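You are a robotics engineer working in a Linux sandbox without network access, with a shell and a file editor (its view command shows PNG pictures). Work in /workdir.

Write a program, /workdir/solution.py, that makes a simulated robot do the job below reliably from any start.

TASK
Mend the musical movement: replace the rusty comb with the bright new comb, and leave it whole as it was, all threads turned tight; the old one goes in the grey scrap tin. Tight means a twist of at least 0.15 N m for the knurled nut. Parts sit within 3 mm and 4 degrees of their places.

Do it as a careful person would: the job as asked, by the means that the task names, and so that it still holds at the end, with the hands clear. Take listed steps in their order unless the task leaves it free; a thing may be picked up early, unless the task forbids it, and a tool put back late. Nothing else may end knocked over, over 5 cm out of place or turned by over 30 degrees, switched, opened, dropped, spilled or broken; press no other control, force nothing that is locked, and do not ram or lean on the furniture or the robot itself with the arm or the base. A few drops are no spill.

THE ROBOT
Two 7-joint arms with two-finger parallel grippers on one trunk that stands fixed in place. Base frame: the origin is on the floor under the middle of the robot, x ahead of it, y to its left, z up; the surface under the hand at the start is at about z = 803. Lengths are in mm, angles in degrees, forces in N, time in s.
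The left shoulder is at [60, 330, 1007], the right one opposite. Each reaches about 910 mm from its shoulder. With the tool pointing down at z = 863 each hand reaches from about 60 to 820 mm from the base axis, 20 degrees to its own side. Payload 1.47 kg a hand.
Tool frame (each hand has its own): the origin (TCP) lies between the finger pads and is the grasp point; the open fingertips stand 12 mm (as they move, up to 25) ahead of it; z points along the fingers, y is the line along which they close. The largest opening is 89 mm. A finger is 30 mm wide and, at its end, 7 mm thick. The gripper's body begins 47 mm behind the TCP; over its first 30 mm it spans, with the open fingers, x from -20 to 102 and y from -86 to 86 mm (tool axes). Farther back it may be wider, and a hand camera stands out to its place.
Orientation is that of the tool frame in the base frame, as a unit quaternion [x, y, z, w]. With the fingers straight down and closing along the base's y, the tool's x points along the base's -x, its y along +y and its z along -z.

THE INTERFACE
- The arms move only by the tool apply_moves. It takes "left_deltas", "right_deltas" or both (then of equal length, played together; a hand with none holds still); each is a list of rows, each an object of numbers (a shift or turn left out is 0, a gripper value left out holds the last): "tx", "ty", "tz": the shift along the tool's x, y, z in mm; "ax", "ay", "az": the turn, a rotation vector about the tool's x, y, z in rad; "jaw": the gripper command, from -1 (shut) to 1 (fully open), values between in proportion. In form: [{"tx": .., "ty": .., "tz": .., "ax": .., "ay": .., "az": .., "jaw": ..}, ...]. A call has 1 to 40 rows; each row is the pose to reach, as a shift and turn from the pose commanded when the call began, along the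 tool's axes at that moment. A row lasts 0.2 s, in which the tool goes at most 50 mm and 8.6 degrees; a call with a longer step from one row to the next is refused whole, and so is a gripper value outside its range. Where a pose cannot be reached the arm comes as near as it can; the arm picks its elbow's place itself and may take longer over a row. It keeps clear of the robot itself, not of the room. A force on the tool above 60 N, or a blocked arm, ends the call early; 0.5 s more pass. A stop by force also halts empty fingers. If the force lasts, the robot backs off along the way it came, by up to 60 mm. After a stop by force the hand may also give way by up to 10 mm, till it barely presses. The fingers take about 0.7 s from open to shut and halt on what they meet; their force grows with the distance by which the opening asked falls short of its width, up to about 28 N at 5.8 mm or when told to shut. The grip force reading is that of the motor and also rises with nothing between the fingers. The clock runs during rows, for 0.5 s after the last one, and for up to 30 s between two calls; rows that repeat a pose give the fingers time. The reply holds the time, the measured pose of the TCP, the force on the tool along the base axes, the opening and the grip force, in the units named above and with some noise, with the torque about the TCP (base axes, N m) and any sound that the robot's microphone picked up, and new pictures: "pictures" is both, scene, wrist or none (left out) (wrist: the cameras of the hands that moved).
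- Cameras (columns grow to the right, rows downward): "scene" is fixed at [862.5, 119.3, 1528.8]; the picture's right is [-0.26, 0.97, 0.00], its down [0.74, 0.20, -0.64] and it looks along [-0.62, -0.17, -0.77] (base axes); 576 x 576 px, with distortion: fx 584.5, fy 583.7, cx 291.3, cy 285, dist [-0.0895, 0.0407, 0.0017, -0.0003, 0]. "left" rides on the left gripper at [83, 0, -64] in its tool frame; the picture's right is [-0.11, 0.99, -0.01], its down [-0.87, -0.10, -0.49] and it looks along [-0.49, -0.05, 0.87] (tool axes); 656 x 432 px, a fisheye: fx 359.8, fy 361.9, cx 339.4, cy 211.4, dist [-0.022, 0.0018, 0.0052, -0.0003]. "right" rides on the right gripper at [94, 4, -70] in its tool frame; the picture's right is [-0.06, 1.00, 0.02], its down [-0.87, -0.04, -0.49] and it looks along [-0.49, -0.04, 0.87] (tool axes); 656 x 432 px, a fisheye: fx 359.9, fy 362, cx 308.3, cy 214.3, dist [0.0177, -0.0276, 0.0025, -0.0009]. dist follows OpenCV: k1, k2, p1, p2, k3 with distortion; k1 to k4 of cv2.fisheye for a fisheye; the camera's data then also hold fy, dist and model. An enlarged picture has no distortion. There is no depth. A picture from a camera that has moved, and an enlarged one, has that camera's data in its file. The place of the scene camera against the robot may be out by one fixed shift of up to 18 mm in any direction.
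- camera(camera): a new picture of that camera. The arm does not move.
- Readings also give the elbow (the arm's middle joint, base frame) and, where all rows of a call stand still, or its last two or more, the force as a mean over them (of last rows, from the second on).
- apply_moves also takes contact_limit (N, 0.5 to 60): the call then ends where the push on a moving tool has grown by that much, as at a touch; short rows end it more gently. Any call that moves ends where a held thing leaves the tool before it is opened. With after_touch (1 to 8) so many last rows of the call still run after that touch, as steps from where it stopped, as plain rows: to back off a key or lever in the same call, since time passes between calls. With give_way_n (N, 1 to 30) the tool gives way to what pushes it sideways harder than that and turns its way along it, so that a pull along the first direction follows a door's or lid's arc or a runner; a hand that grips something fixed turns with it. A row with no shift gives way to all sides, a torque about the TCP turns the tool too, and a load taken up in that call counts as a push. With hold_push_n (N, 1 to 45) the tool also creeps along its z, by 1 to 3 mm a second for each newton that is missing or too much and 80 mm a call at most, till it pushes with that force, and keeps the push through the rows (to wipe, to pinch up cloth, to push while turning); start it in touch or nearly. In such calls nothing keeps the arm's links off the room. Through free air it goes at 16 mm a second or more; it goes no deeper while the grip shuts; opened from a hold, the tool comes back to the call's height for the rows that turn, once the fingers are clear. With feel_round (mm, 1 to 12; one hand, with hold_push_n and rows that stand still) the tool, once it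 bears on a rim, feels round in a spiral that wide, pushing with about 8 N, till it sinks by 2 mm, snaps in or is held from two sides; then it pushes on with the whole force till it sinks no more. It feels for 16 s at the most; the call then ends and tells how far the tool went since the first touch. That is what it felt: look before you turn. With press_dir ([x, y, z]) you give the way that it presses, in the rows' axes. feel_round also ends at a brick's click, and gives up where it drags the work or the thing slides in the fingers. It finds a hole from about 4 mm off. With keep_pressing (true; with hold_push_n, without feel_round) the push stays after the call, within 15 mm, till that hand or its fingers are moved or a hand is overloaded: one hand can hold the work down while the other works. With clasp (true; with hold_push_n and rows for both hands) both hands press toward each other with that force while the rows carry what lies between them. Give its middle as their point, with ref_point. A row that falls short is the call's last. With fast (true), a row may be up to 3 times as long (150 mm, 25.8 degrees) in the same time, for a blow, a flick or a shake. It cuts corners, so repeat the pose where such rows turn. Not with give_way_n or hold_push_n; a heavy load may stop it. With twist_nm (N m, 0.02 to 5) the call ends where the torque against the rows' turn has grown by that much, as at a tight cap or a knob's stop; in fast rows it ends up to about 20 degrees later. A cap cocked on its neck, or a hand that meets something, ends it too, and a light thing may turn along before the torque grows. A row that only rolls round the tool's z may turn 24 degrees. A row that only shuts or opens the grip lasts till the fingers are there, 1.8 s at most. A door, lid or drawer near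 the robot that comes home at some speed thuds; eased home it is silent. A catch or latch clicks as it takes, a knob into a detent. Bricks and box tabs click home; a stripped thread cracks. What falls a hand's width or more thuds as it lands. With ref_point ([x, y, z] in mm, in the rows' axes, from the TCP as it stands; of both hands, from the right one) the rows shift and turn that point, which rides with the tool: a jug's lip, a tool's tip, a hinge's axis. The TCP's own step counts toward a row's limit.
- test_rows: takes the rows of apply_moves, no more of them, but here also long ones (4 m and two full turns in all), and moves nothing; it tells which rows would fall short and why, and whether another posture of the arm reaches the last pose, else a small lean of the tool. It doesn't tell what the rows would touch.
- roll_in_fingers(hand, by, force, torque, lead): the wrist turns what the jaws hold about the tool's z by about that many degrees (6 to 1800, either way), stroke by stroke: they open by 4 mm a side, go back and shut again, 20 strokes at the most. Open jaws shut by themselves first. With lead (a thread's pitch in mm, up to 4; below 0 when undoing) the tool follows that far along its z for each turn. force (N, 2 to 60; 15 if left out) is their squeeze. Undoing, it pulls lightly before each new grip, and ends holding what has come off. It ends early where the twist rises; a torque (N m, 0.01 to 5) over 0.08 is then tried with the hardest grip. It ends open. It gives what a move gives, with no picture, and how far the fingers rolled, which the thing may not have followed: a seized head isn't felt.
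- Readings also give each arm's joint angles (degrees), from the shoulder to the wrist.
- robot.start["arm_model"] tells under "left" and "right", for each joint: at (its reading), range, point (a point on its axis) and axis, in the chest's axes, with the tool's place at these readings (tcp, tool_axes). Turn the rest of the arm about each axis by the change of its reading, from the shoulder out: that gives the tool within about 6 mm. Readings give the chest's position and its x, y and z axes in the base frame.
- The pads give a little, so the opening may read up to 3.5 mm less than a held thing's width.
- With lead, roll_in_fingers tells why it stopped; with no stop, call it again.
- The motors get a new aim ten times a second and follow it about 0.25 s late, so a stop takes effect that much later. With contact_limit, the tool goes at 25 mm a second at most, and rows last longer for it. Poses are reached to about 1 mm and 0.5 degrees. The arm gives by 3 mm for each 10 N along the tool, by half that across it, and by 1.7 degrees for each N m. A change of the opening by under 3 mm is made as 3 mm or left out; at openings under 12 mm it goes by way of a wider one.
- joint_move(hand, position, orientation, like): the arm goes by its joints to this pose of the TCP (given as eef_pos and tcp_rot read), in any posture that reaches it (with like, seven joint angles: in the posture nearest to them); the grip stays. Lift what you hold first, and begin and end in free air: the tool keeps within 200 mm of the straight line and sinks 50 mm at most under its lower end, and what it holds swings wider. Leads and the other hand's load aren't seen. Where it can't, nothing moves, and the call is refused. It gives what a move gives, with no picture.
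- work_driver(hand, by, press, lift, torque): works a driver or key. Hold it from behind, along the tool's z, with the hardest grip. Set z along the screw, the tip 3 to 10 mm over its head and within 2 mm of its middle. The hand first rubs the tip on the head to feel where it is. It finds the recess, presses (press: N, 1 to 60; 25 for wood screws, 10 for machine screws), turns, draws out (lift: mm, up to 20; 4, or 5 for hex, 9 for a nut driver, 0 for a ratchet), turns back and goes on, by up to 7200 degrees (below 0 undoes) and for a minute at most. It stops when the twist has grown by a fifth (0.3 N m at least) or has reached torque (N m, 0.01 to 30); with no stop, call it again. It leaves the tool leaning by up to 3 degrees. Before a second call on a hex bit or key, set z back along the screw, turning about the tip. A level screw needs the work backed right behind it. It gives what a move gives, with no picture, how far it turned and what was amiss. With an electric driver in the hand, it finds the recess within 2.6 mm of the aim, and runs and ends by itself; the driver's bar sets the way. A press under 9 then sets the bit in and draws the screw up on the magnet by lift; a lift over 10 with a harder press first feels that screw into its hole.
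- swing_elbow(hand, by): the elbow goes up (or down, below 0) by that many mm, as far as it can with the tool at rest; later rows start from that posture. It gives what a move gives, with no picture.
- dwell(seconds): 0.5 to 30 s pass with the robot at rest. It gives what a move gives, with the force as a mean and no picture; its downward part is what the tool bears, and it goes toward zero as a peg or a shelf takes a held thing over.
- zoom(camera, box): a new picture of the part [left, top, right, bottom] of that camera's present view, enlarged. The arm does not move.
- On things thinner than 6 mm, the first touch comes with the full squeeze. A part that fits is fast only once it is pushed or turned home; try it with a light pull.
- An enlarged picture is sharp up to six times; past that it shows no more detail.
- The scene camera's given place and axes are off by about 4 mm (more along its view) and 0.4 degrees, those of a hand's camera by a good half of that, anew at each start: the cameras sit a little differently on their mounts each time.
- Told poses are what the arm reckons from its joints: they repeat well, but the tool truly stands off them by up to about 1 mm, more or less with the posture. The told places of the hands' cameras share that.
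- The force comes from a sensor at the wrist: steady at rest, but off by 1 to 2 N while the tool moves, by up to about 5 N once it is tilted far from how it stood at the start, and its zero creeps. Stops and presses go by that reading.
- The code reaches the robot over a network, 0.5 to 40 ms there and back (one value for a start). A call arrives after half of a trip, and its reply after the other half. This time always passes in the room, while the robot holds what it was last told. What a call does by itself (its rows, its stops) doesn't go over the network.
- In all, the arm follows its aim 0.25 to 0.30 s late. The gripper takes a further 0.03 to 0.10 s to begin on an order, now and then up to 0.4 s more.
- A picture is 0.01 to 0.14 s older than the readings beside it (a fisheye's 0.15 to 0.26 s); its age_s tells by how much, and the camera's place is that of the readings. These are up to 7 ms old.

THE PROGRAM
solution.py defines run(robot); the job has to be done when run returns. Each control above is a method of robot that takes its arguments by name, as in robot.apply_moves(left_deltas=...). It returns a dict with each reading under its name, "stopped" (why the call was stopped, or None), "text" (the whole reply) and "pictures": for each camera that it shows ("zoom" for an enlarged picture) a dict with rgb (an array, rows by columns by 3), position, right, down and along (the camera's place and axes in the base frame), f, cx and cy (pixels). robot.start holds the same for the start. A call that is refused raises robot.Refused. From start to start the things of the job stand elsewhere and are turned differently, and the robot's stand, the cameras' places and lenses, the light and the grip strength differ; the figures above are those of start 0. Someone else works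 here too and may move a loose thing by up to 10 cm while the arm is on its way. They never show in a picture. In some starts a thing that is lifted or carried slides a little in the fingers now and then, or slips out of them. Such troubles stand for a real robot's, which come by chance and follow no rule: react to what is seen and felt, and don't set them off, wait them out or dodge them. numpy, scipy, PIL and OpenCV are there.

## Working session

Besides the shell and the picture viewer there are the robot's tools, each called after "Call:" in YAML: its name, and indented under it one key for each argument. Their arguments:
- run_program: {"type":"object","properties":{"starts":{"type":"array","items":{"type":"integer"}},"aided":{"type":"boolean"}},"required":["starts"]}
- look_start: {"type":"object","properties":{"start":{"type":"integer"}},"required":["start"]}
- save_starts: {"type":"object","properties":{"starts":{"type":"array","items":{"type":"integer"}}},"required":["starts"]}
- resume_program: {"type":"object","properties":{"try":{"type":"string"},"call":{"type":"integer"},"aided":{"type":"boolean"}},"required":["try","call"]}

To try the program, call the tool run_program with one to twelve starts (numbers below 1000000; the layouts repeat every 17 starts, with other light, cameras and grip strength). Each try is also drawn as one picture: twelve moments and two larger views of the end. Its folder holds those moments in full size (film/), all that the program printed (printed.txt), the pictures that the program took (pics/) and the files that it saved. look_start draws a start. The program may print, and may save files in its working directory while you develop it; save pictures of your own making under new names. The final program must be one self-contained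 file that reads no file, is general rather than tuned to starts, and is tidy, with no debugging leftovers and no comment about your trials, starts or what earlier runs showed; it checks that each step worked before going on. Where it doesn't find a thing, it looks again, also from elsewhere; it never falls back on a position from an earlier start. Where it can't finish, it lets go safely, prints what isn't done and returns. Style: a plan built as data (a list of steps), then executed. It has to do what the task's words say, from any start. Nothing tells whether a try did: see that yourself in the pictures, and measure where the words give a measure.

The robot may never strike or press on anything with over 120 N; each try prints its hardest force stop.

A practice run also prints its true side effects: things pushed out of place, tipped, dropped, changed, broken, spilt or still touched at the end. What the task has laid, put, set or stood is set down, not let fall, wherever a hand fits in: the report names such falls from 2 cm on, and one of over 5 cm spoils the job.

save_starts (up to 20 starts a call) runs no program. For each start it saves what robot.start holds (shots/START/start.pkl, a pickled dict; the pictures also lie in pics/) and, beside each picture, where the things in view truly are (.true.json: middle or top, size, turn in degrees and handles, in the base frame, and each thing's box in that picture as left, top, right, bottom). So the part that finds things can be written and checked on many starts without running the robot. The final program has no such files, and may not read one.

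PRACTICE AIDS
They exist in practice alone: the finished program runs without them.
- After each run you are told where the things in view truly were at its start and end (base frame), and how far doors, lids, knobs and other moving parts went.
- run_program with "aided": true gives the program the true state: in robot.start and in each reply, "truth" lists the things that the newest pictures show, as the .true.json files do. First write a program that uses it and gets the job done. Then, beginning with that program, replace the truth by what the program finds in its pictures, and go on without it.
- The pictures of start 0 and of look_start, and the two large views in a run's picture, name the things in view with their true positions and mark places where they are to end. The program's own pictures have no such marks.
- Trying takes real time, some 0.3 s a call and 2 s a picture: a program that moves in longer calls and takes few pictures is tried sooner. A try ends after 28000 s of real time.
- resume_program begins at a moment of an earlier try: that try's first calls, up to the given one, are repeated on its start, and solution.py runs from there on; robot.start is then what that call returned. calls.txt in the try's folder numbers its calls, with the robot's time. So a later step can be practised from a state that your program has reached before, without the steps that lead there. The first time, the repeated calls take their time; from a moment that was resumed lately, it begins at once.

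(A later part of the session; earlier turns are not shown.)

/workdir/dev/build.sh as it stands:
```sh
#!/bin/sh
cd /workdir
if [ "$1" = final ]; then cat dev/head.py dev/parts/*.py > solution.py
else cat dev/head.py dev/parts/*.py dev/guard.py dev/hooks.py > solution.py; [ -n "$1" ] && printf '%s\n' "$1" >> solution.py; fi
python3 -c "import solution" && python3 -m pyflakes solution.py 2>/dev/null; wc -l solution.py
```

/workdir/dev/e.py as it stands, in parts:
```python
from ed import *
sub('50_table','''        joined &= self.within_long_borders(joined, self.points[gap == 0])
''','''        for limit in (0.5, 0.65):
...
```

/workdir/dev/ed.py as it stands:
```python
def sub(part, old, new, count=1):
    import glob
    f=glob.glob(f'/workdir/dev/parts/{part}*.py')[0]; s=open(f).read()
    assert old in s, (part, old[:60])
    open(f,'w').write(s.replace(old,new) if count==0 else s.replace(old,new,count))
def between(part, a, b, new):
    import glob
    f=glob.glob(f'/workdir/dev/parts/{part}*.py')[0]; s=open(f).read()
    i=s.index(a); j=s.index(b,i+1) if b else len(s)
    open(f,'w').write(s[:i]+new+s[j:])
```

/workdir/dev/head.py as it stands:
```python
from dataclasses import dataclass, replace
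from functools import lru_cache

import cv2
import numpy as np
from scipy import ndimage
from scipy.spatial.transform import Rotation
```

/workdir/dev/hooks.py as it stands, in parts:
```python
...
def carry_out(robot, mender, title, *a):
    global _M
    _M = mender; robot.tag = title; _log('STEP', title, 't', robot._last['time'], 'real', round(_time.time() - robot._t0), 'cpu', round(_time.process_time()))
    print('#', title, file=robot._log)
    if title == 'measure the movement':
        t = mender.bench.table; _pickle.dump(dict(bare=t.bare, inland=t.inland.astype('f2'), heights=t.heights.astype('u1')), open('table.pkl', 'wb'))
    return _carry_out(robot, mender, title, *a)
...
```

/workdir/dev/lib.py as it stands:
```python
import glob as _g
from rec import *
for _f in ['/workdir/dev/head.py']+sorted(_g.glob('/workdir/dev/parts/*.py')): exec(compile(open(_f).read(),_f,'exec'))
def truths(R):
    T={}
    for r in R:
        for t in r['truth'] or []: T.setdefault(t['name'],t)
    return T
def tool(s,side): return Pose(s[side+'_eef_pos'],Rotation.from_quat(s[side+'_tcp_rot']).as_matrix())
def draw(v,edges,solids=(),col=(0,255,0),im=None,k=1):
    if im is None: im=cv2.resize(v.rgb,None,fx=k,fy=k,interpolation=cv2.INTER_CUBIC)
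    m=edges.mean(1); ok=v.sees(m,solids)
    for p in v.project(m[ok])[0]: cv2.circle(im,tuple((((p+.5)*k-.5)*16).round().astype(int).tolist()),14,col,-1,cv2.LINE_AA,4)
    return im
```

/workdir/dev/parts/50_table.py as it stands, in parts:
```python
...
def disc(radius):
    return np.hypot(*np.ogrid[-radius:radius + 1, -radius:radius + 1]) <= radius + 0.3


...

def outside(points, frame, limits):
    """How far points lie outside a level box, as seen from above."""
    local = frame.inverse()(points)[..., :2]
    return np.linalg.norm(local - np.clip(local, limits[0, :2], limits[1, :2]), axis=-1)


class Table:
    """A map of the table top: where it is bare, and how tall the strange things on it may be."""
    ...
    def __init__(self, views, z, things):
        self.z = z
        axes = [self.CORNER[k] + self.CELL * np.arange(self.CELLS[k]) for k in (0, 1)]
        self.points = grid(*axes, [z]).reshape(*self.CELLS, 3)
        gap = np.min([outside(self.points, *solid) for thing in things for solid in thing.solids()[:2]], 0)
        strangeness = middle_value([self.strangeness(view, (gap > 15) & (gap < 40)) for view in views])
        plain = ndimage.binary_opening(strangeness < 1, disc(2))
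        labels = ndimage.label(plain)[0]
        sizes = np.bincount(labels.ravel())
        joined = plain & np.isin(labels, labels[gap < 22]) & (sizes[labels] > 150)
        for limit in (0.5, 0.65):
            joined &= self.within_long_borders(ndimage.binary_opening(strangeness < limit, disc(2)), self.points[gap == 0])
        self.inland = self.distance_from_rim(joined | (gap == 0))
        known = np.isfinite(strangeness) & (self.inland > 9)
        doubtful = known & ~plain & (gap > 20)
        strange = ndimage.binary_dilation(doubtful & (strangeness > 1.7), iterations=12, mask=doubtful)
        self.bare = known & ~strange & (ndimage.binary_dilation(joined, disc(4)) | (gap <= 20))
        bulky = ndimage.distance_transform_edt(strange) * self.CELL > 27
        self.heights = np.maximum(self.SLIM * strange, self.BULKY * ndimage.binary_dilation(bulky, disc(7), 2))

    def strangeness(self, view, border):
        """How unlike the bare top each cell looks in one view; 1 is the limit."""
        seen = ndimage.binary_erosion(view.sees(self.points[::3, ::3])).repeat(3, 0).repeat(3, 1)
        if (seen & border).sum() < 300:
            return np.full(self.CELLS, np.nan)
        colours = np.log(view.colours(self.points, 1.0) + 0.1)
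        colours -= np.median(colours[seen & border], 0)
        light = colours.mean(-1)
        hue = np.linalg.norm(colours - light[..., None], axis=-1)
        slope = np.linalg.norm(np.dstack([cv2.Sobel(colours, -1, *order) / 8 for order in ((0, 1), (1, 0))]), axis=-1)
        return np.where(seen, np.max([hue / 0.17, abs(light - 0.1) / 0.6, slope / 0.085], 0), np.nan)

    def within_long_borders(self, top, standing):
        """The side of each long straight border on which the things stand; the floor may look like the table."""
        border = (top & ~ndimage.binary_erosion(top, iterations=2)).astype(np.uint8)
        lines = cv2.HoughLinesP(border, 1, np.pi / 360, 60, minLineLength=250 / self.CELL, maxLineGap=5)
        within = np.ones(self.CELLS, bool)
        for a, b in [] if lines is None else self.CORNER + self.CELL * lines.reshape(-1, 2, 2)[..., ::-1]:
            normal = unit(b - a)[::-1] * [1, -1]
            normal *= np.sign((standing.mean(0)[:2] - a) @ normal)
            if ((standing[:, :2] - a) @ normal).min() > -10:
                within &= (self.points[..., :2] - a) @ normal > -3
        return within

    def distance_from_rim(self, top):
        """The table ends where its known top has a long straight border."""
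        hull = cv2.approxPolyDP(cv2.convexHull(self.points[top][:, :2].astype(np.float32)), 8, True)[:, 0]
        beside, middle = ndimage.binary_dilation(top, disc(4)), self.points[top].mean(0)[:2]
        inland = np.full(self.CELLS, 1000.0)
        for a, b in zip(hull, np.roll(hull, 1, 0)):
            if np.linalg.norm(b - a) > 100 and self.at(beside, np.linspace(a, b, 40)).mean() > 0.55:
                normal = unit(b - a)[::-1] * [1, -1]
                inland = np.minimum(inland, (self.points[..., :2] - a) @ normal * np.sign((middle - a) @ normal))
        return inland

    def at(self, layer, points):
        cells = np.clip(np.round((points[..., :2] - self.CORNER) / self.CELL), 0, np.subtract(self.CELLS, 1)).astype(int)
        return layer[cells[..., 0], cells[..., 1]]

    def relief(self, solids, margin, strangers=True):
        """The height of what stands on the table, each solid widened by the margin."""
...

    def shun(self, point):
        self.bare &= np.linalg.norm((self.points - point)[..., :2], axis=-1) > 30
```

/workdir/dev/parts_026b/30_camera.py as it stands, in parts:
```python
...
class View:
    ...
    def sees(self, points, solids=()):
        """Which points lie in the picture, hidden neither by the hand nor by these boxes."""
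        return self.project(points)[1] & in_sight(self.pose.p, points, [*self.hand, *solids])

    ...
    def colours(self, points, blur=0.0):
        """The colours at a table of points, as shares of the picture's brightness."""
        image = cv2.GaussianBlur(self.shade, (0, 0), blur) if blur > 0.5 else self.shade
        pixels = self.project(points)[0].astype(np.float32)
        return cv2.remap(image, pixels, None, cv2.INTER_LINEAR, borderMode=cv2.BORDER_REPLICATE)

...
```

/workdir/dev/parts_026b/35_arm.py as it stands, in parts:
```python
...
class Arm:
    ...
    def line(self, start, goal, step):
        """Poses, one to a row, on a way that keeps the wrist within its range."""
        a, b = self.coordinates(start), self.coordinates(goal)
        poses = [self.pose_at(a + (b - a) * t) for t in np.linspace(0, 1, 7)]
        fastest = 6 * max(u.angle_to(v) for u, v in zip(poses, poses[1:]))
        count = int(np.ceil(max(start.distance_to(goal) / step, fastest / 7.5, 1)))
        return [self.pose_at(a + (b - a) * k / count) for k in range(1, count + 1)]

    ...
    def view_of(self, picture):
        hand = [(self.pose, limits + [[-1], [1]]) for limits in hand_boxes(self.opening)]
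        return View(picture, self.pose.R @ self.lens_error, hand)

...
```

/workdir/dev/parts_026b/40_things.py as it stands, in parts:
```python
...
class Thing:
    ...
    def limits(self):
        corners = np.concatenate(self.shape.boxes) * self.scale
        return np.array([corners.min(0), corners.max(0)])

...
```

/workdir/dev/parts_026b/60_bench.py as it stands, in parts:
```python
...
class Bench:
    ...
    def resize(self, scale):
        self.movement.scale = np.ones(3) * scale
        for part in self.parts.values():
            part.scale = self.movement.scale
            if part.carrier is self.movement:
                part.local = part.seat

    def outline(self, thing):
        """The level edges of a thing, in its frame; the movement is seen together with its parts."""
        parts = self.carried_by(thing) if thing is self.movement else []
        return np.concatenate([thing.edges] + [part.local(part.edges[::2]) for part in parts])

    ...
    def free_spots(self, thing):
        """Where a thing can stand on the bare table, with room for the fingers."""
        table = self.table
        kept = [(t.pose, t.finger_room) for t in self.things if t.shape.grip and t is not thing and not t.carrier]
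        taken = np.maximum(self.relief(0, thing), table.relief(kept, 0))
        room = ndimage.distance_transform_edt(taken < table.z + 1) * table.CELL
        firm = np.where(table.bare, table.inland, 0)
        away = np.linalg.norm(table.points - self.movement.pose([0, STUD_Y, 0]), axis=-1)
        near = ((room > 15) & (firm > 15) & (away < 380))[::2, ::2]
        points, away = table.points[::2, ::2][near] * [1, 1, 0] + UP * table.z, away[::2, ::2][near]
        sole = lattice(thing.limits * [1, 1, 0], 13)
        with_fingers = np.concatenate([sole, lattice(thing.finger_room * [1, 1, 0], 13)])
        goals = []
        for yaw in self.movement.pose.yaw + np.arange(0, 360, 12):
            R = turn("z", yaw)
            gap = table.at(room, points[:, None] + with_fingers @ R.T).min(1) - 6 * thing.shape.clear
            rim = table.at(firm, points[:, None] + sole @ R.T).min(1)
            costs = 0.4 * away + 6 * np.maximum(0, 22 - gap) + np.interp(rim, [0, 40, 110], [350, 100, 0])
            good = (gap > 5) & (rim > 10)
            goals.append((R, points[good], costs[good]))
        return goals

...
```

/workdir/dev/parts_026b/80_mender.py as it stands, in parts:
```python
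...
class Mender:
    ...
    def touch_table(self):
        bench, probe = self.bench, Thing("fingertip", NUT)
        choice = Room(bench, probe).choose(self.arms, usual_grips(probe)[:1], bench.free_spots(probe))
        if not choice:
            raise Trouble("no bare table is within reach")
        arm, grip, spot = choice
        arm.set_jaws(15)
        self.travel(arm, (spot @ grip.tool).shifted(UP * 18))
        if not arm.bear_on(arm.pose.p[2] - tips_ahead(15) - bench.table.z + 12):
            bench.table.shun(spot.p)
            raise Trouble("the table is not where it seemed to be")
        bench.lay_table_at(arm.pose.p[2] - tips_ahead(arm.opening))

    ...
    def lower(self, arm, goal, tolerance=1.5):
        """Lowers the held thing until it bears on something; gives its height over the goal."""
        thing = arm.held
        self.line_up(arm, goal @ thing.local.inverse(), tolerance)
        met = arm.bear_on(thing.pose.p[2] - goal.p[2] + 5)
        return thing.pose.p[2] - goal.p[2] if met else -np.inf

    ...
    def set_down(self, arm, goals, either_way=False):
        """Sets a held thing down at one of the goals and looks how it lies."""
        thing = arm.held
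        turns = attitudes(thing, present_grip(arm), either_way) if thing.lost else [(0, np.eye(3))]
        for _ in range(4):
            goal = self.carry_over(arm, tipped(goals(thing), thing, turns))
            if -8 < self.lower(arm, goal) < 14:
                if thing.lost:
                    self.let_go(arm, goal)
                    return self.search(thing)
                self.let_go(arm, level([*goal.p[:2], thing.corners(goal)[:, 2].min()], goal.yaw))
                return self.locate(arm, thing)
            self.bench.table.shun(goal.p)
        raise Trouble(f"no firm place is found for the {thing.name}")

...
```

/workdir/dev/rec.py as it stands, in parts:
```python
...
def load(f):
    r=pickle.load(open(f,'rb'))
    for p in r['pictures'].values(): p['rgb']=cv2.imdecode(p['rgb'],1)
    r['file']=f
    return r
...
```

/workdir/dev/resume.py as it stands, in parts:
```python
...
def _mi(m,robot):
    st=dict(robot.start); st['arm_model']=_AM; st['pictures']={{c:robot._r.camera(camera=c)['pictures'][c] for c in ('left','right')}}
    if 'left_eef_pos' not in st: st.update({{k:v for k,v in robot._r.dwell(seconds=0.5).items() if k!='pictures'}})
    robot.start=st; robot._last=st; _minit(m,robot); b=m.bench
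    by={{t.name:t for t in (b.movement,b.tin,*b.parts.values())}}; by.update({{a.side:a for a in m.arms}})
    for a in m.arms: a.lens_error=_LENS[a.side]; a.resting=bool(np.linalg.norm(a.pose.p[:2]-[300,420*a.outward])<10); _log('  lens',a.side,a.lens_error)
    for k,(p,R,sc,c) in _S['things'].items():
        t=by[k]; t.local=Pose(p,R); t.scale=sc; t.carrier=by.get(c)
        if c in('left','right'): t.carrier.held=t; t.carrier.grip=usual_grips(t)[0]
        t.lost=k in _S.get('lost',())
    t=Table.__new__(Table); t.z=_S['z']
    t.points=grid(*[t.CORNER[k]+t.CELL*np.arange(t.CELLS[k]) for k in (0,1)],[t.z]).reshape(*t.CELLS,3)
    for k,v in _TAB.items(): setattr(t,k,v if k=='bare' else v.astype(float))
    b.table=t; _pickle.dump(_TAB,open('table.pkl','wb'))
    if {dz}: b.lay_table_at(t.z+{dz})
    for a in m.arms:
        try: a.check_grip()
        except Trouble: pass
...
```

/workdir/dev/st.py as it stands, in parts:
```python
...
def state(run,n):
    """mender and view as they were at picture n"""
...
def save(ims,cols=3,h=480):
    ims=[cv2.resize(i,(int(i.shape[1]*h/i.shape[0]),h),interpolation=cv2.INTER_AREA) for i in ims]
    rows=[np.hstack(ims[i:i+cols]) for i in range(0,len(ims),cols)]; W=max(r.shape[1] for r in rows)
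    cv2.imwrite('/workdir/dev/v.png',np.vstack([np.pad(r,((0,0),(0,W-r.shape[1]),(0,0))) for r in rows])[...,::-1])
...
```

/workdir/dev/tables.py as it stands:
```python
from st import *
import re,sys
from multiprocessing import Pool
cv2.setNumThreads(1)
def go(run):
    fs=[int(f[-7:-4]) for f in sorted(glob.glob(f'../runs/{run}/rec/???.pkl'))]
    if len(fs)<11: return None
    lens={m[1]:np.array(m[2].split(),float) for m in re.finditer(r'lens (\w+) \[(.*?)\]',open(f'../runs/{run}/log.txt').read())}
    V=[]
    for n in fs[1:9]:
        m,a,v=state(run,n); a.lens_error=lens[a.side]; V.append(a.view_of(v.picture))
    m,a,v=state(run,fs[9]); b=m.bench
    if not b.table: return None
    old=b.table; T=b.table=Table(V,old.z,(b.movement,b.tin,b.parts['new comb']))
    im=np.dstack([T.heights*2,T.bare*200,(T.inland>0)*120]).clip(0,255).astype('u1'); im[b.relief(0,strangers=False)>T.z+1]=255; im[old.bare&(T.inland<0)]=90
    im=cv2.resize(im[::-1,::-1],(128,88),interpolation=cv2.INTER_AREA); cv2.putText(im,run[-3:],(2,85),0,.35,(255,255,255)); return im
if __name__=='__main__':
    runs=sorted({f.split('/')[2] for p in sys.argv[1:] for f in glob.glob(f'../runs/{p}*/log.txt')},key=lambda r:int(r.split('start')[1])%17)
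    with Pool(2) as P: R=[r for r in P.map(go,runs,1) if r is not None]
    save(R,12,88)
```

View /workdir/dev/v.png

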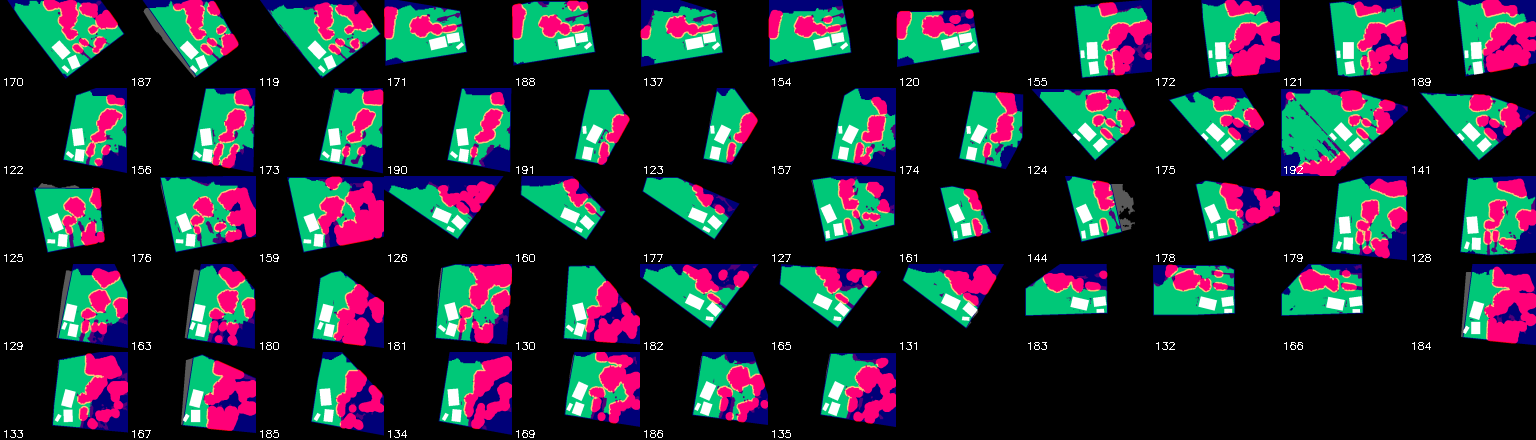

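```bash
cd /workdir/dev; cat > t192.py <<'E'
from st import *
import re,sys
run=glob.glob('../runs/026*start192')[0].split('/')[2]
fs=[int(f[-7:-4]) for f in sorted(glob.glob(f'../runs/{run}/rec/???.pkl'))]
lens={m[1]:np.array(m[2].split(),float) for m in re.finditer(r'lens (\w+) \[(.*?)\]',open(f'../runs/{run}/log.txt').read())}
V=[]
for n in fs[1:9]:
    m,a,v=state(run,n); a.lens_error=lens[a.side]; V.append(a.view_of(v.picture))
m,a,v=state(run,fs[9]); b=m.bench
ims=[]
f=Table.within_long_borders
def g(self,top,standing):
    r=f(self,top,standing)
    border = (top & ~ndimage.binary_erosion(top, iterations=2)).astype(np.uint8)
    lines = cv2.HoughLinesP(border, 1, np.pi / 360, 60, minLineLength=250 / self.CELL, maxLineGap=5)
    im=np.dstack([top*150,top*150,r*100]).astype('u1').copy()
    for l in [] if lines is None else lines[:,0]: cv2.line(im,tuple(l[:2]),tuple(l[2:]),(255,0,0),1)
    im[b.relief(0,strangers=False)>self.z+1]=255
    ims.append(im[::-1,::-1]); return r
Table.within_long_borders=g
T=Table(V,b.table.z,(b.movement,b.tin,b.parts['new comb']))
c=np.nanmedian([np.where(v.sees(T.points)[...,None],v.colours(T.points,1.0),np.nan) for v in V],0)
ims.append((np.nan_to_num(c)*255).clip(0,255).astype('u1')[::-1,::-1])
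save(ims,3,330)
E
python3 t192.py 2>&1 | tail -3
```

```text
/workdir/dev/t192.py:22: RuntimeWarning: All-NaN slice encountered
  c=np.nanmedian([np.where(v.sees(T.points)[...,None],v.colours(T.points,1.0),np.nan) for v in V],0)
```

View /workdir/dev/v.png

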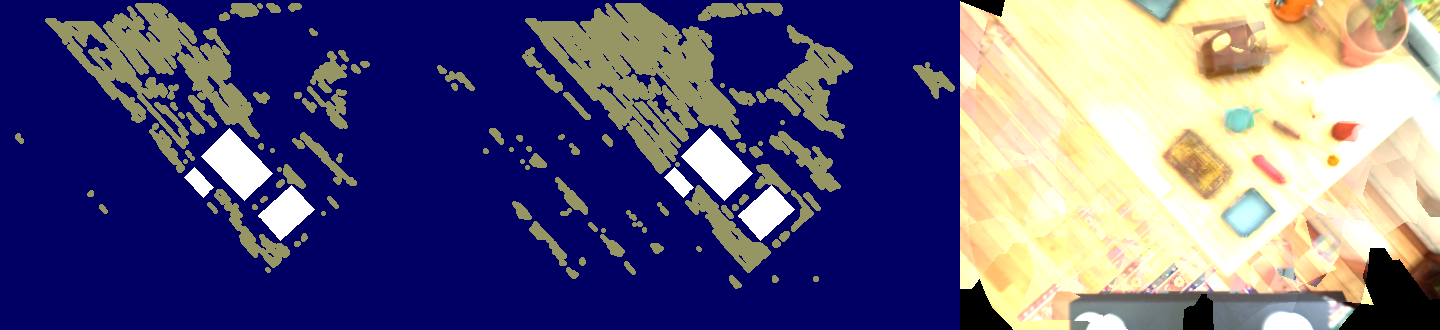

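```bash
cd /workdir/dev; python3 - <<'E'
from ed import *
sub('50_table','''60, minLineLength=250 / self.CELL, maxLineGap=5)''','''70, minLineLength=300 / self.CELL, maxLineGap=6)''')
sub('50_table','''        for limit in (0.5, 0.65):
            joined &= self.within_long_borders(ndimage.binary_opening(strangeness < limit, disc(2)), self.points[gap == 0])
''','''        smooth = ndimage.median_filter(strangeness, footprint=disc(4))
        for limit in (0.5, 0.6, 0.7):
            joined &= self.within_long_borders(smooth < limit, self.points[gap == 0])
''')
E
sh build.sh final; python3 t192.py 2>&1 | tail -1; cp v.png v2.png; python3 tables.py 017 018 020 021 026; python3 -c "
import cv2,numpy as np
a=cv2.imread('v.png');b=cv2.imread('v2.png')[:330];b=cv2.resize(b,(a.shape[1],int(330*a.shape[1]/b.shape[1])));cv2.imwrite('v.png',np.vstack([a,b]))"
```

```text
1876 solution.py
  c=np.nanmedian([np.where(v.sees(T.points)[...,None],v.colours(T.points,1.0),np.nan) for v in V],0)
```

View /workdir/dev/v.png

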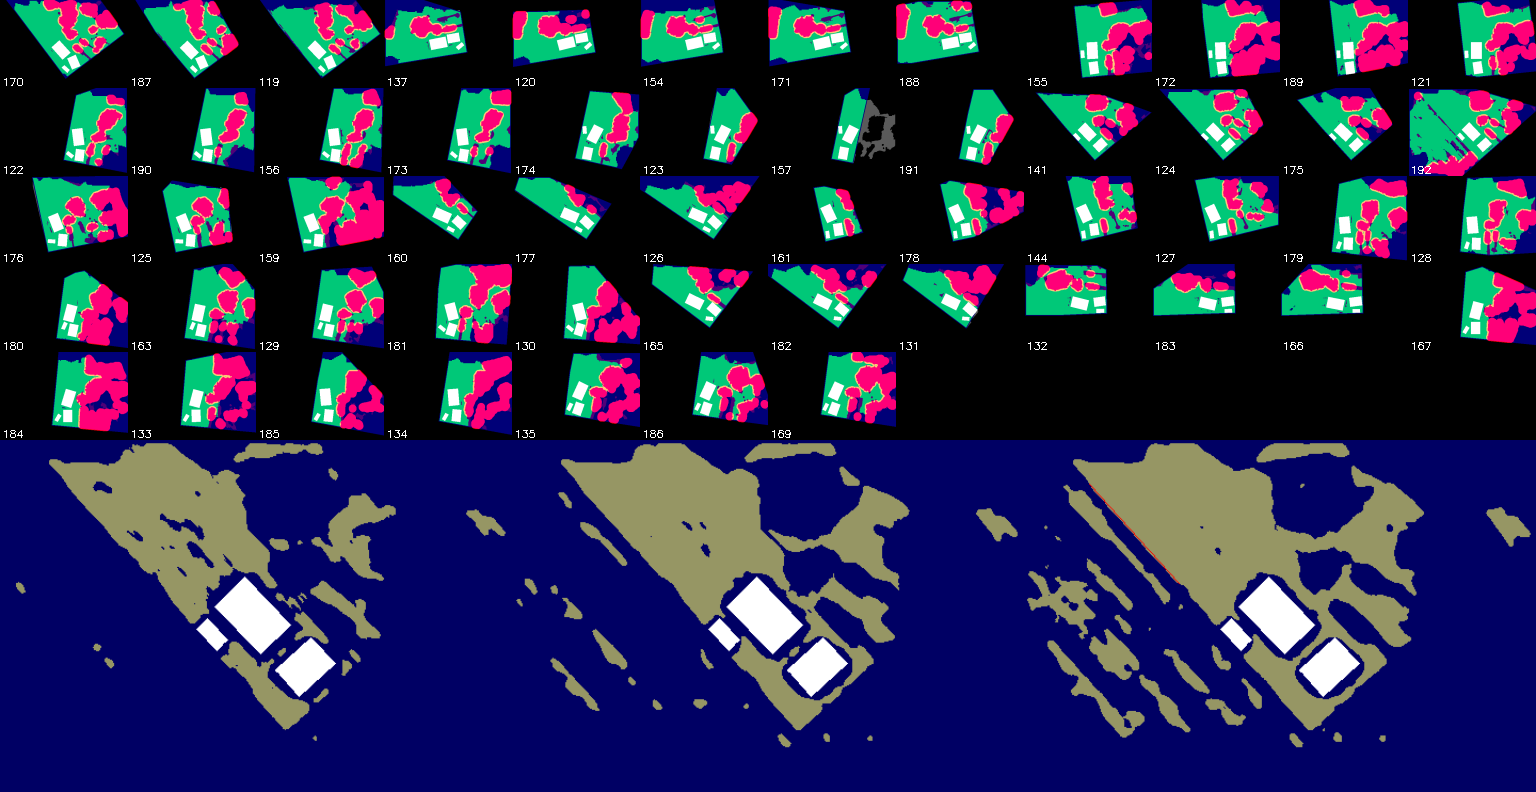

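```bash
cd /workdir/dev; grep -n "bare\|inland" parts/*.py | grep -v 50_table | cut -c1-150; python3 - <<'E'
from ed import *
between('50_table','''        plain = ndimage.binary_opening(strangeness < 1''','''    def strangeness(''','''        plain = ndimage.binary_opening(strangeness < 1, disc(2))
        joined = joined_to(gap < 22, plain)
        self.inland = self.distance_from_rim(joined | (gap == 0))
        known = np.isfinite(strangeness) & (self.inland > 9)
        doubtful = known & ~plain & (gap > 20)
        strange = ndimage.binary_dilation(doubtful & (strangeness > 1.7), iterations=12, mask=doubtful)
        bulky = ndimage.distance_transform_edt(strange) * self.CELL > 27
        self.heights = np.maximum(self.SLIM * strange, self.BULKY * ndimage.binary_dilation(bulky, disc(7), 2))
        # The floor may look much like the table, so things are set down only within a stricter outline.
        sure = joined_to(gap < 30, ndimage.median_filter(strangeness, footprint=disc(4)) < 0.68) & joined
        bare = known & ~strange & (ndimage.binary_dilation(joined, disc(4)) | (gap <= 20))
        self.firm = bare * np.clip(self.distance_from_rim(sure | (gap == 0)) + 4, 0, self.inland)

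''')
between('50_table','    def within_long_borders','    def distance_from_rim','')
sub('50_table','''def outside(points''','''def joined_to(seeds, mask):
    """The larger patches of a mask that reach the seeds."""
    labels = ndimage.label(mask)[0]
    return mask & np.isin(labels, labels[seeds]) & (np.bincount(labels.ravel())[labels] > 150)


def outside(points''')
between('50_table','    def shun',None,'''    def shun(self, point, radius):
        self.firm = np.minimum(self.firm, 3 * (np.linalg.norm((self.points - point)[..., :2], axis=-1) - radius))
''')
sub('60_bench','''        firm = np.where(table.bare, table.inland, 0)
''','')
sub('60_bench','(room > 15) & (firm > 15)','(room > 15) & (table.firm > 15)')
sub('60_bench','table.at(firm,','table.at(table.firm,')
sub('80_mender','bench.table.shun(spot.p)','bench.table.shun(spot.p, 70)')
sub('80_mender','''            if -8 < self.lower(arm, goal) < 14:''','''            height = self.lower(arm, goal)
            if -8 < height < 14:''')
sub('80_mender','self.bench.table.shun(goal.p)','self.bench.table.shun(goal.p, 30 if height > 0 else 70 + thing.limits[1, 1])')
E
sed -i "s/dict(bare=t.bare, /dict(firm=t.firm.astype('f2'), /" hooks.py
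python3 - <<'E'
s=open('/workdir/dev/st.py').read()
s=s.replace("        b.table=t\n","        if not hasattr(t,'firm'): t.firm=np.where(t.bare,t.inland,0)\n        b.table=t\n"); open('/workdir/dev/st.py','w').write(s)
s=open('/workdir/dev/tables.py').read()
s=s.replace("T.bare*200","(T.firm>10)*200").replace("old.bare&(T.inland<0)","(old.firm>10)&(T.firm<=10)"); open('/workdir/dev/tables.py','w').write(s)
E
grep -n "bare" resume.py; sh build.sh final;  python3 tables.py 017 018 020 021 026
```

```text
parts/60_bench.py:120:                and (not self.table or self.table.at(self.table.inland, pose.p) > -10)
parts/60_bench.py:183:        on_table = self.table.at(self.table.inland, pose.p) > -10 and part.corners(pose)[:, 2].min() > self.table.z - 8
parts/60_bench.py:281:        """Where a thing can stand on the bare table, with room for the fingers."""
parts/60_bench.py:286:        firm = np.where(table.bare, table.inland, 0)
parts/80_mender.py:79:        return points[(table.at(table.inland, points) > -70) & (far < 950) & (points[:, 0] > 200)]
parts/80_mender.py:141:            raise Trouble("no bare table is within reach")
31:    for k,v in _TAB.items(): setattr(t,k,v if k=='bare' else v.astype(float))
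1868 solution.py
```

View /workdir/dev/v.png

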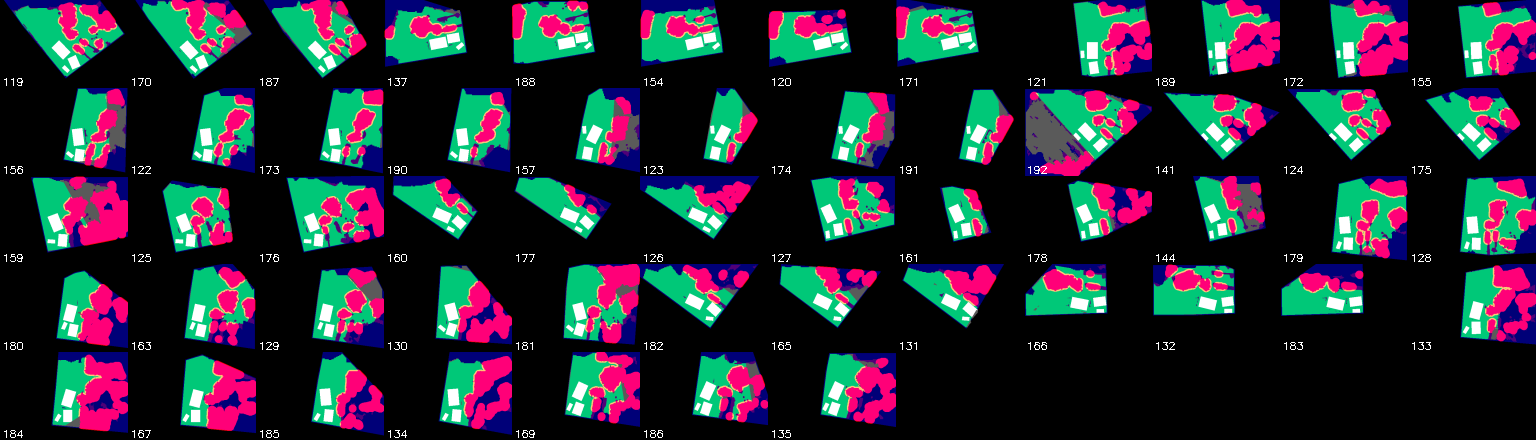

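```bash
cd /workdir/dev; cat resume.py | head -60; R=$(ls -d ../runs/026*start193); head -20 $R/log.txt; head -24 $R/moves.txt | cut -c1-230; python3 - <<'E'
import pickle,glob
for f in sorted(glob.glob('/workdir/shots/*/start.pkl'),key=lambda s:int(s.split('/')[3])):
    s=pickle.load(open(f,'rb'))
    if max(abs(s[f'{a}_joint angles'][k]) for a in('left','right') for k in (0,2,4))>115: print(f.split('/')[3],*[[round(x) for x in s[f'{a}_{k}']] for a in ('left','right') for k in('joint angles','eef_pos')])
print(s['arm_model']['left']['range'])
E
```

```text
"""resume.py RUN CALL 'step title' [extra.py]: dev build that goes on from a recorded state"""
import sys,glob,pickle,base64,zlib,subprocess,re
from lib import load
import numpy as np
run,call,title=sys.argv[1],int(sys.argv[2]),sys.argv[3]
ns=[int(f[-7:-4]) for f in sorted(glob.glob(f'../runs/{run}/rec/*.pkl'))]
n=max(k for k in ns if k<=call+1) if len(sys.argv)<6 else int(sys.argv[5])
s=pickle.load(open(f'../runs/{run}/rec/{n:03d}.pkl','rb'))['state']
lens={m[1]:np.array(m[2].split(),float) for m in re.finditer(r'lens (\w+) \[(.*?)\]',open(f'../runs/{run}/log.txt').read())}
am=pickle.load(open('/workdir/shots/0/start.pkl','rb'))['arm_model']
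blob=base64.b64encode(zlib.compress(pickle.dumps((s,lens,am,pickle.load(open(f'../runs/{run}/table.pkl','rb')))))).decode()
dz=-1.4 if int(run[:3])<=20 else 0
extra=open(sys.argv[4]).read() if len(sys.argv)>4 and sys.argv[4]!='-' else ''
subprocess.run(['sh','build.sh','CALLS, SECS = 700, 2400'])
open('../solution.py','a').write(f'''
import base64 as _b64, zlib as _z
_S,_LENS,_AM,_TAB=_pickle.loads(_z.decompress(_b64.b64decode("{blob}")))
_minit=Mender.__init__
def _mi(m,robot):
    st=dict(robot.start); st['arm_model']=_AM; st['pictures']={{c:robot._r.camera(camera=c)['pictures'][c] for c in ('left','right')}}
    if 'left_eef_pos' not in st: st.update({{k:v for k,v in robot._r.dwell(seconds=0.5).items() if k!='pictures'}})
    robot.start=st; robot._last=st; _minit(m,robot); b=m.bench
    by={{t.name:t for t in (b.movement,b.tin,*b.parts.values())}}; by.update({{a.side:a for a in m.arms}})
    for a in m.arms: a.lens_error=_LENS[a.side]; a.resting=bool(np.linalg.norm(a.pose.p[:2]-[300,420*a.outward])<10); _log('  lens',a.side,a.lens_error)
    for k,(p,R,sc,c) in _S['things'].items():
        t=by[k]; t.local=Pose(p,R); t.scale=sc; t.carrier=by.get(c)
        if c in('left','right'): t.carrier.held=t; t.carrier.grip=usual_grips(t)[0]
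        t.lost=k in _S.get('lost',())
    t=Table.__new__(Table); t.z=_S['z']
    t.points=grid(*[t.CORNER[k]+t.CELL*np.arange(t.CELLS[k]) for k in (0,1)],[t.z]).reshape(*t.CELLS,3)
    for k,v in _TAB.items(): setattr(t,k,v if k=='bare' else v.astype(float))
    b.table=t; _pickle.dump(_TAB,open('table.pkl','wb'))
    if {dz}: b.lay_table_at(t.z+{dz})
    for a in m.arms:
        try: a.check_grip()
        except Trouble: pass
Mender.__init__=_mi
PLAN=[('recover',Mender.recover)]+PLAN[[p[0] for p in PLAN].index({title!r}):]
'''+extra)
0 STEP find the things on the table t 0.0 real 0 cpu 0
4 TROUBLE the left arm was stopped: the arm fell short
6 TROUBLE the left arm was stopped: the arm fell short
8 TROUBLE the left arm was stopped: the arm fell short
10 TROUBLE the left arm was stopped: the arm fell short
12 TROUBLE the left arm was stopped: the arm fell short
12 STEP let go t 16.3 real 12 cpu 0
14 TROUBLE the left arm was stopped: the arm fell short
16 TROUBLE the left arm was stopped: the arm fell short
18 TROUBLE the left arm was stopped: the arm fell short
20 TROUBLE the left arm was stopped: the arm fell short
22 TROUBLE the left arm was stopped: the arm fell short
22 END t 25.7 real 19 cpu 1
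# find the things on the table
1 right t 1.2 real 1 rows 3 {} p [388.0, -51.1, 1057.3] F [0.1, 0.1, 0.1] M [0.0, 0.02, 0.0] open 88.8 J [35.7, -9.5, 4.3, 112.3, 0.7, 77.2, -140.2]  
2 right t 5.6 real 3 rows 19 {} p [300.1, -420.2, 1153.4] F [-0.3, 0.1, 0.1] M [-0.02, -0.03, 0.0] open 88.8 J [1.1, -40.7, -12.2, 119.5, -7.8, 100.4, -89.0]  
3 left t 6.3 real 4 rows 1 {} p [468.0, 370.1, 1083.0] F [0.5, 0.5, -0.2] M [-0.07, 0.08, -0.01] open 88.8 J [86.1, -47.9, -59.7, 108.6, -40.3, 98.1, -149.6]  
4 left t 8.8 real 6 rows 31 {} p [445.4, 287.2, 1098.4] F [0.1, 0.2, -0.1] M [-0.02, 0.01, -0.01] open 88.8 J [150.1, -102.0, -17.1, 111.9, -82.5, 154.3, -175.6]  
5 left t 10.0 real 7 rows 3 {} p [445.0, 286.8, 1098.6] F [-0.4, 0.2, -0.4] M [-0.03, -0.05, 0.01] open 88.8 J [150.0, -101.8, -17.3, 111.9, -82.5, 154.3, -175.5]  
6 left t 10.7 real 7 rows 29 {} p [445.0, 286.8, 1098.5] F [-0.3, 0.3, -0.4] M [-0.04, -0.04, 0.01] open 88.8 J [150.0, -101.8, -17.3, 111.9, -82.5, 154.3, -175.5]  
7 left t 11.8 real 8 rows 3 {} p [445.0, 286.8, 1098.5] F [-0.3, 0.2, -0.4] M [-0.03, -0.05, 0.01] open 88.8 J [150.0, -101.8, -17.3, 111.9, -82.5, 154.3, -175.5]  
8 left t 12.6 real 9 rows 29 {} p [445.0, 286.8, 1098.5] F [-0.3, 0.3, -0.5] M [-0.04, -0.05, 0.01] open 88.8 J [150.0, -101.8, -17.3, 111.9, -82.5, 154.3, -175.5]  
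9 left t 13.7 real 10 rows 3 {} p [445.0, 286.8, 1098.5] F [-0.3, 0.2, -0.4] M [-0.04, -0.04, 0.0] open 88.8 J [150.0, -101.8, -17.3, 111.9, -82.5, 154.3, -175.5]  
10 left t 14.5 real 10 rows 29 {} p [445.0, 286.8, 1098.5] F [-0.4, 0.2, -0.4] M [-0.04, -0.06, 0.01] open 88.8 J [150.0, -101.8, -17.3, 111.9, -82.5, 154.3, -175.5]  
11 left t 15.6 real 11 rows 3 {} p [445.0, 286.8, 1098.5] F [-0.3, 0.3, -0.4] M [-0.04, -0.04, 0.0] open 88.8 J [150.0, -101.8, -17.3, 111.9, -82.5, 154.3, -175.5]  
12 left t 16.3 real 12 rows 29 {} p [445.0, 286.8, 1098.5] F [-0.3, 0.3, -0.5] M [-0.05, -0.05, 0.0] open 88.8 J [150.0, -101.8, -17.3, 111.9, -82.5, 154.3, -175.5]  
# let go
13 left t 17.5 real 13 rows 3 {} p [445.0, 286.8, 1098.5] F [-0.3, 0.1, -0.5] M [-0.02, -0.05, 0.0] open 88.8 J [150.0, -101.8, -17.3, 111.9, -82.5, 154.3, -175.5]  
14 left t 18.2 real 14 rows 29 {} p [445.0, 286.8, 1098.5] F [-0.2, 0.3, -0.4] M [-0.04, -0.02, 0.0] open 88.8 J [150.0, -101.8, -17.3, 111.9, -82.5, 154.3, -175.5]  
15 left t 19.4 real 14 rows 3 {} p [445.0, 286.8, 1098.5] F [-0.4, 0.3, -0.5] M [-0.05, -0.06, 0.0] open 88.8 J [150.0, -101.8, -17.3, 111.9, -82.5, 154.3, -175.5]  
16 left t 20.1 real 15 rows 29 {} p [445.0, 286.8, 1098.5] F [-0.3, 0.3, -0.5] M [-0.04, -0.05, 0.0] open 88.8 J [150.0, -101.8, -17.3, 111.9, -82.5, 154.3, -175.5]  
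17 left t 21.2 real 15 rows 3 {} p [445.0, 286.8, 1098.5] F [-0.4, 0.3, -0.3] M [-0.04, -0.05, 0.01] open 88.8 J [150.0, -101.8, -17.3, 111.9, -82.5, 154.3, -175.5]  
18 left t 22.0 real 16 rows 29 {} p [445.0, 286.8, 1098.5] F [-0.4, 0.2, -0.5] M [-0.03, -0.05, 0.01] open 88.8 J [150.0, -101.8, -17.3, 111.9, -82.5, 154.3, -175.5]  
19 left t 23.1 real 17 rows 3 {} p [445.0, 286.8, 1098.5] F [-0.3, 0.2, -0.5] M [-0.04, -0.04, 0.0] open 88.8 J [150.0, -101.8, -17.3, 111.9, -82.5, 154.3, -175.5]  
20 left t 23.8 real 18 rows 29 {} p [445.0, 286.8, 1098.5] F [-0.3, 0.3, -0.4] M [-0.03, -0.04, 0.01] open 88.8 J [150.0, -101.8, -17.3, 111.9, -82.5, 154.3, -175.5]  
21 left t 25.0 real 19 rows 3 {} p [445.0, 286.8, 1098.5] F [-0.3, 0.3, -0.4] M [-0.05, -0.05, 0.01] open 88.8 J [150.0, -101.8, -17.3, 111.9, -82.5, 154.3, -175.5]  
22 left t 25.7 real 19 rows 29 {} p [445.0, 286.8, 1098.5] F [-0.3, 0.2, -0.5] M [-0.03, -0.05, 0.01] open 88.8 J [150.0, -101.8, -17.3, 111.9, -82.5, 154.3, -175.5]  
[[-175.0, 175.0], [-116.0, 118.0], [-175.0, 175.0], [-3.0, 181.0], [-175.0, 175.0], [-95.0, 178.0], [-175.0, 175.0]]
```

```bash
cd /workdir/dev; R=$(ls -d ../runs/026*start184); ls $R; awk '/STEP put the rusty/,/STEP fit the new/' $R/log.txt | cut -c1-170; grep -h "rows 19\|rows 2[0-9]" ../runs/026*start190/moves.txt | grep "left.*420" | head -3 | cut -c1-200; grep -c "lower .* nut" ../runs/026*/log.txt | tr '\n' ' '
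```

```text
calls.txt
film
film.png
log.txt
moves.txt
pics
printed.txt
rec
solution.py
table.pkl
177 STEP put the rusty comb in the tin t 360.0 real 622 cpu 55
180   see movement True 0.88 0.88 (584.2 -52.9 797.5 y164.6 t0.0) hue -0.85  ERR -0.0 1.1 0.5 y-0 T0
180   see rusty comb True 0.77 (590.4 -30.3 835.9 y164.6 t0.0) hue -0.58 local (0.0 0.0 -0.0 y-0.0 t0.0) ERR 0.5 1.3 -0.1 y-0 T0
185   grip rusty comb left 20.3 w 20.4 roll 19 tilt 0 stretch 575 dz -0.7
186   see rusty comb gauge 0.83 (590.2 -30.1 835.9 y164.5 t0.0) hue -0.50 inhand (-0.1 0.2 28.4 y-179.8 t0.0) ERR 0.5 0.4 -0.1 y-1 T0
188 TROUBLE the rusty comb slipped out of the fingers
202   see rusty comb True r100 best 0.79 up -0.93  (405.1 -113.2 821.1 y134.6 t21.1) hue -0.50  ERR -1.0 1.7 26.3 y-0 T158
211   see rusty comb True r28 best 0.80 up -0.94  (405.2 -113.0 821.0 y134.6 t19.9) hue -0.48  ERR -1.0 1.2 25.9 y-0 T158
213   see scrap tin True 0.76 0.77 (387.9 -45.2 797.5 y0.3 t0.0) hue 0.34  ERR 1.1 1.4 0.5 y-180 T0
213   any ('left', 'w 40.2 cost 102 block 5', '(392.7 -89.3 839.8 y-62.0 t50.9)', [159, 279, 93]) cpu 77
221   grip rusty comb left 40.6 w 40.2 roll -2 tilt 51 stretch 306 dz -0.3
229   lower rusty comb 1.0 (389.7 -55.1 824.1 y-179.7 t18.5) up -0.95 tool tilt 49
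243   see rusty comb True r100 best 0.91 up -1.00  (388.0 -56.1 812.1 y179.6 t2.0) hue -0.53  ERR -0.2 0.1 10.7 y-0 T180
252   see rusty comb True r28 best 0.89 up -1.00  (388.1 -56.4 811.9 y179.6 t2.4) hue -0.52  ERR -0.5 0.2 10.4 y-0 T180
254   see scrap tin True 0.79 0.79 (387.5 -45.3 797.5 y0.2 t0.0) hue 0.35  ERR 0.8 1.6 0.5 y-180 T0
254 STEP fit the new comb t 559.0 real 825 cpu 93
242 left t 467.5 real 692 rows 20 {} p [299.7, 420.7, 1153.0] F [-0.2, -0.8, -0.2] M [0.13, -0.04, -0.01] open 31.5 J [25.7, -46.1, -23.8, 118.9, -17.6, 104.0, -75.1]  
../runs/026_start182/log.txt:4 ../runs/026_start183/log.txt:6 ../runs/026_start184/log.txt:8 ../runs/026_start185/log.txt:4 ../runs/026_start186/log.txt:0 ../runs/026_start187/log.txt:4 ../runs/026_start188/log.txt:8 ../runs/026_start189/log.txt:6 ../runs/026_start190/log.txt:4 ../runs/026_start191/log.txt:4 ../runs/026_start192/log.txt:28 ../runs/026_start193/log.txt:0 
```

```bash
cd /workdir/dev; for r in ../runs/02[156]_start*; do echo -n "${r##*start}: "; awk '/STEP/{on=($0~/on its stud/); if(on) printf "| "} on&&/lower .* nut/{printf "%s ",$5} /twist/{printf "T%.2f ",$3}' $r/log.txt; echo; done | cut -c1-110
```

```text
170: | 9.6 10.3 3.7 T0.21 | 7.3 10.5 3.5 T0.22 
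171: | 10.6 10.9 4.5 T0.23 | 4.6 T0.24 
172: | 5.3 T0.20 | 5.2 T0.16 T0.20 
173: 
174: | 4.2 T0.19 | 5.5 T0.17 T0.22 
175: | 10.4 11.3 6.9 T0.19 | 7.9 11.0 5.3 T0.18 
176: 
177: | 5.6 T0.23 | 5.2 T0.23 
178: 
179: 
180: | 4.8 T0.22 | 4.6 T0.21 
181: | 4.7 T0.22 | 10.0 10.5 4.9 T0.21 
120: 
129: 
144: | 
157: 
160: 
161: 
163: 
173: 
176: 
178: 
182: | 3.9 T0.22 | 4.2 T0.23 
183: | 3.7 T0.21 | 9.0 10.6 4.3 T0.23 
184: | 9.7 9.7 3.4 T0.23 | 9.5 9.9 3.9 T0.22 
185: | 5.2 T0.23 | 5.3 T0.22 
186: 
187: | 3.3 T0.22 | 3.5 T0.17 
188: | 10.2 10.3 4.6 T0.18 | 10.1 10.9 4.5 T0.22 
189: | 7.1 7.2 5.7 T0.18 | 6.1 T0.16 T0.19 
190: | 3.6 T0.21 | 4.0 T0.21 
191: | 5.3 T0.17 | 4.8 T0.23 
192: | 10.7 10.6 7.5 10.8 10.6 9.8 5.2 T0.23 | 5.3 T0.22 
193: 
```

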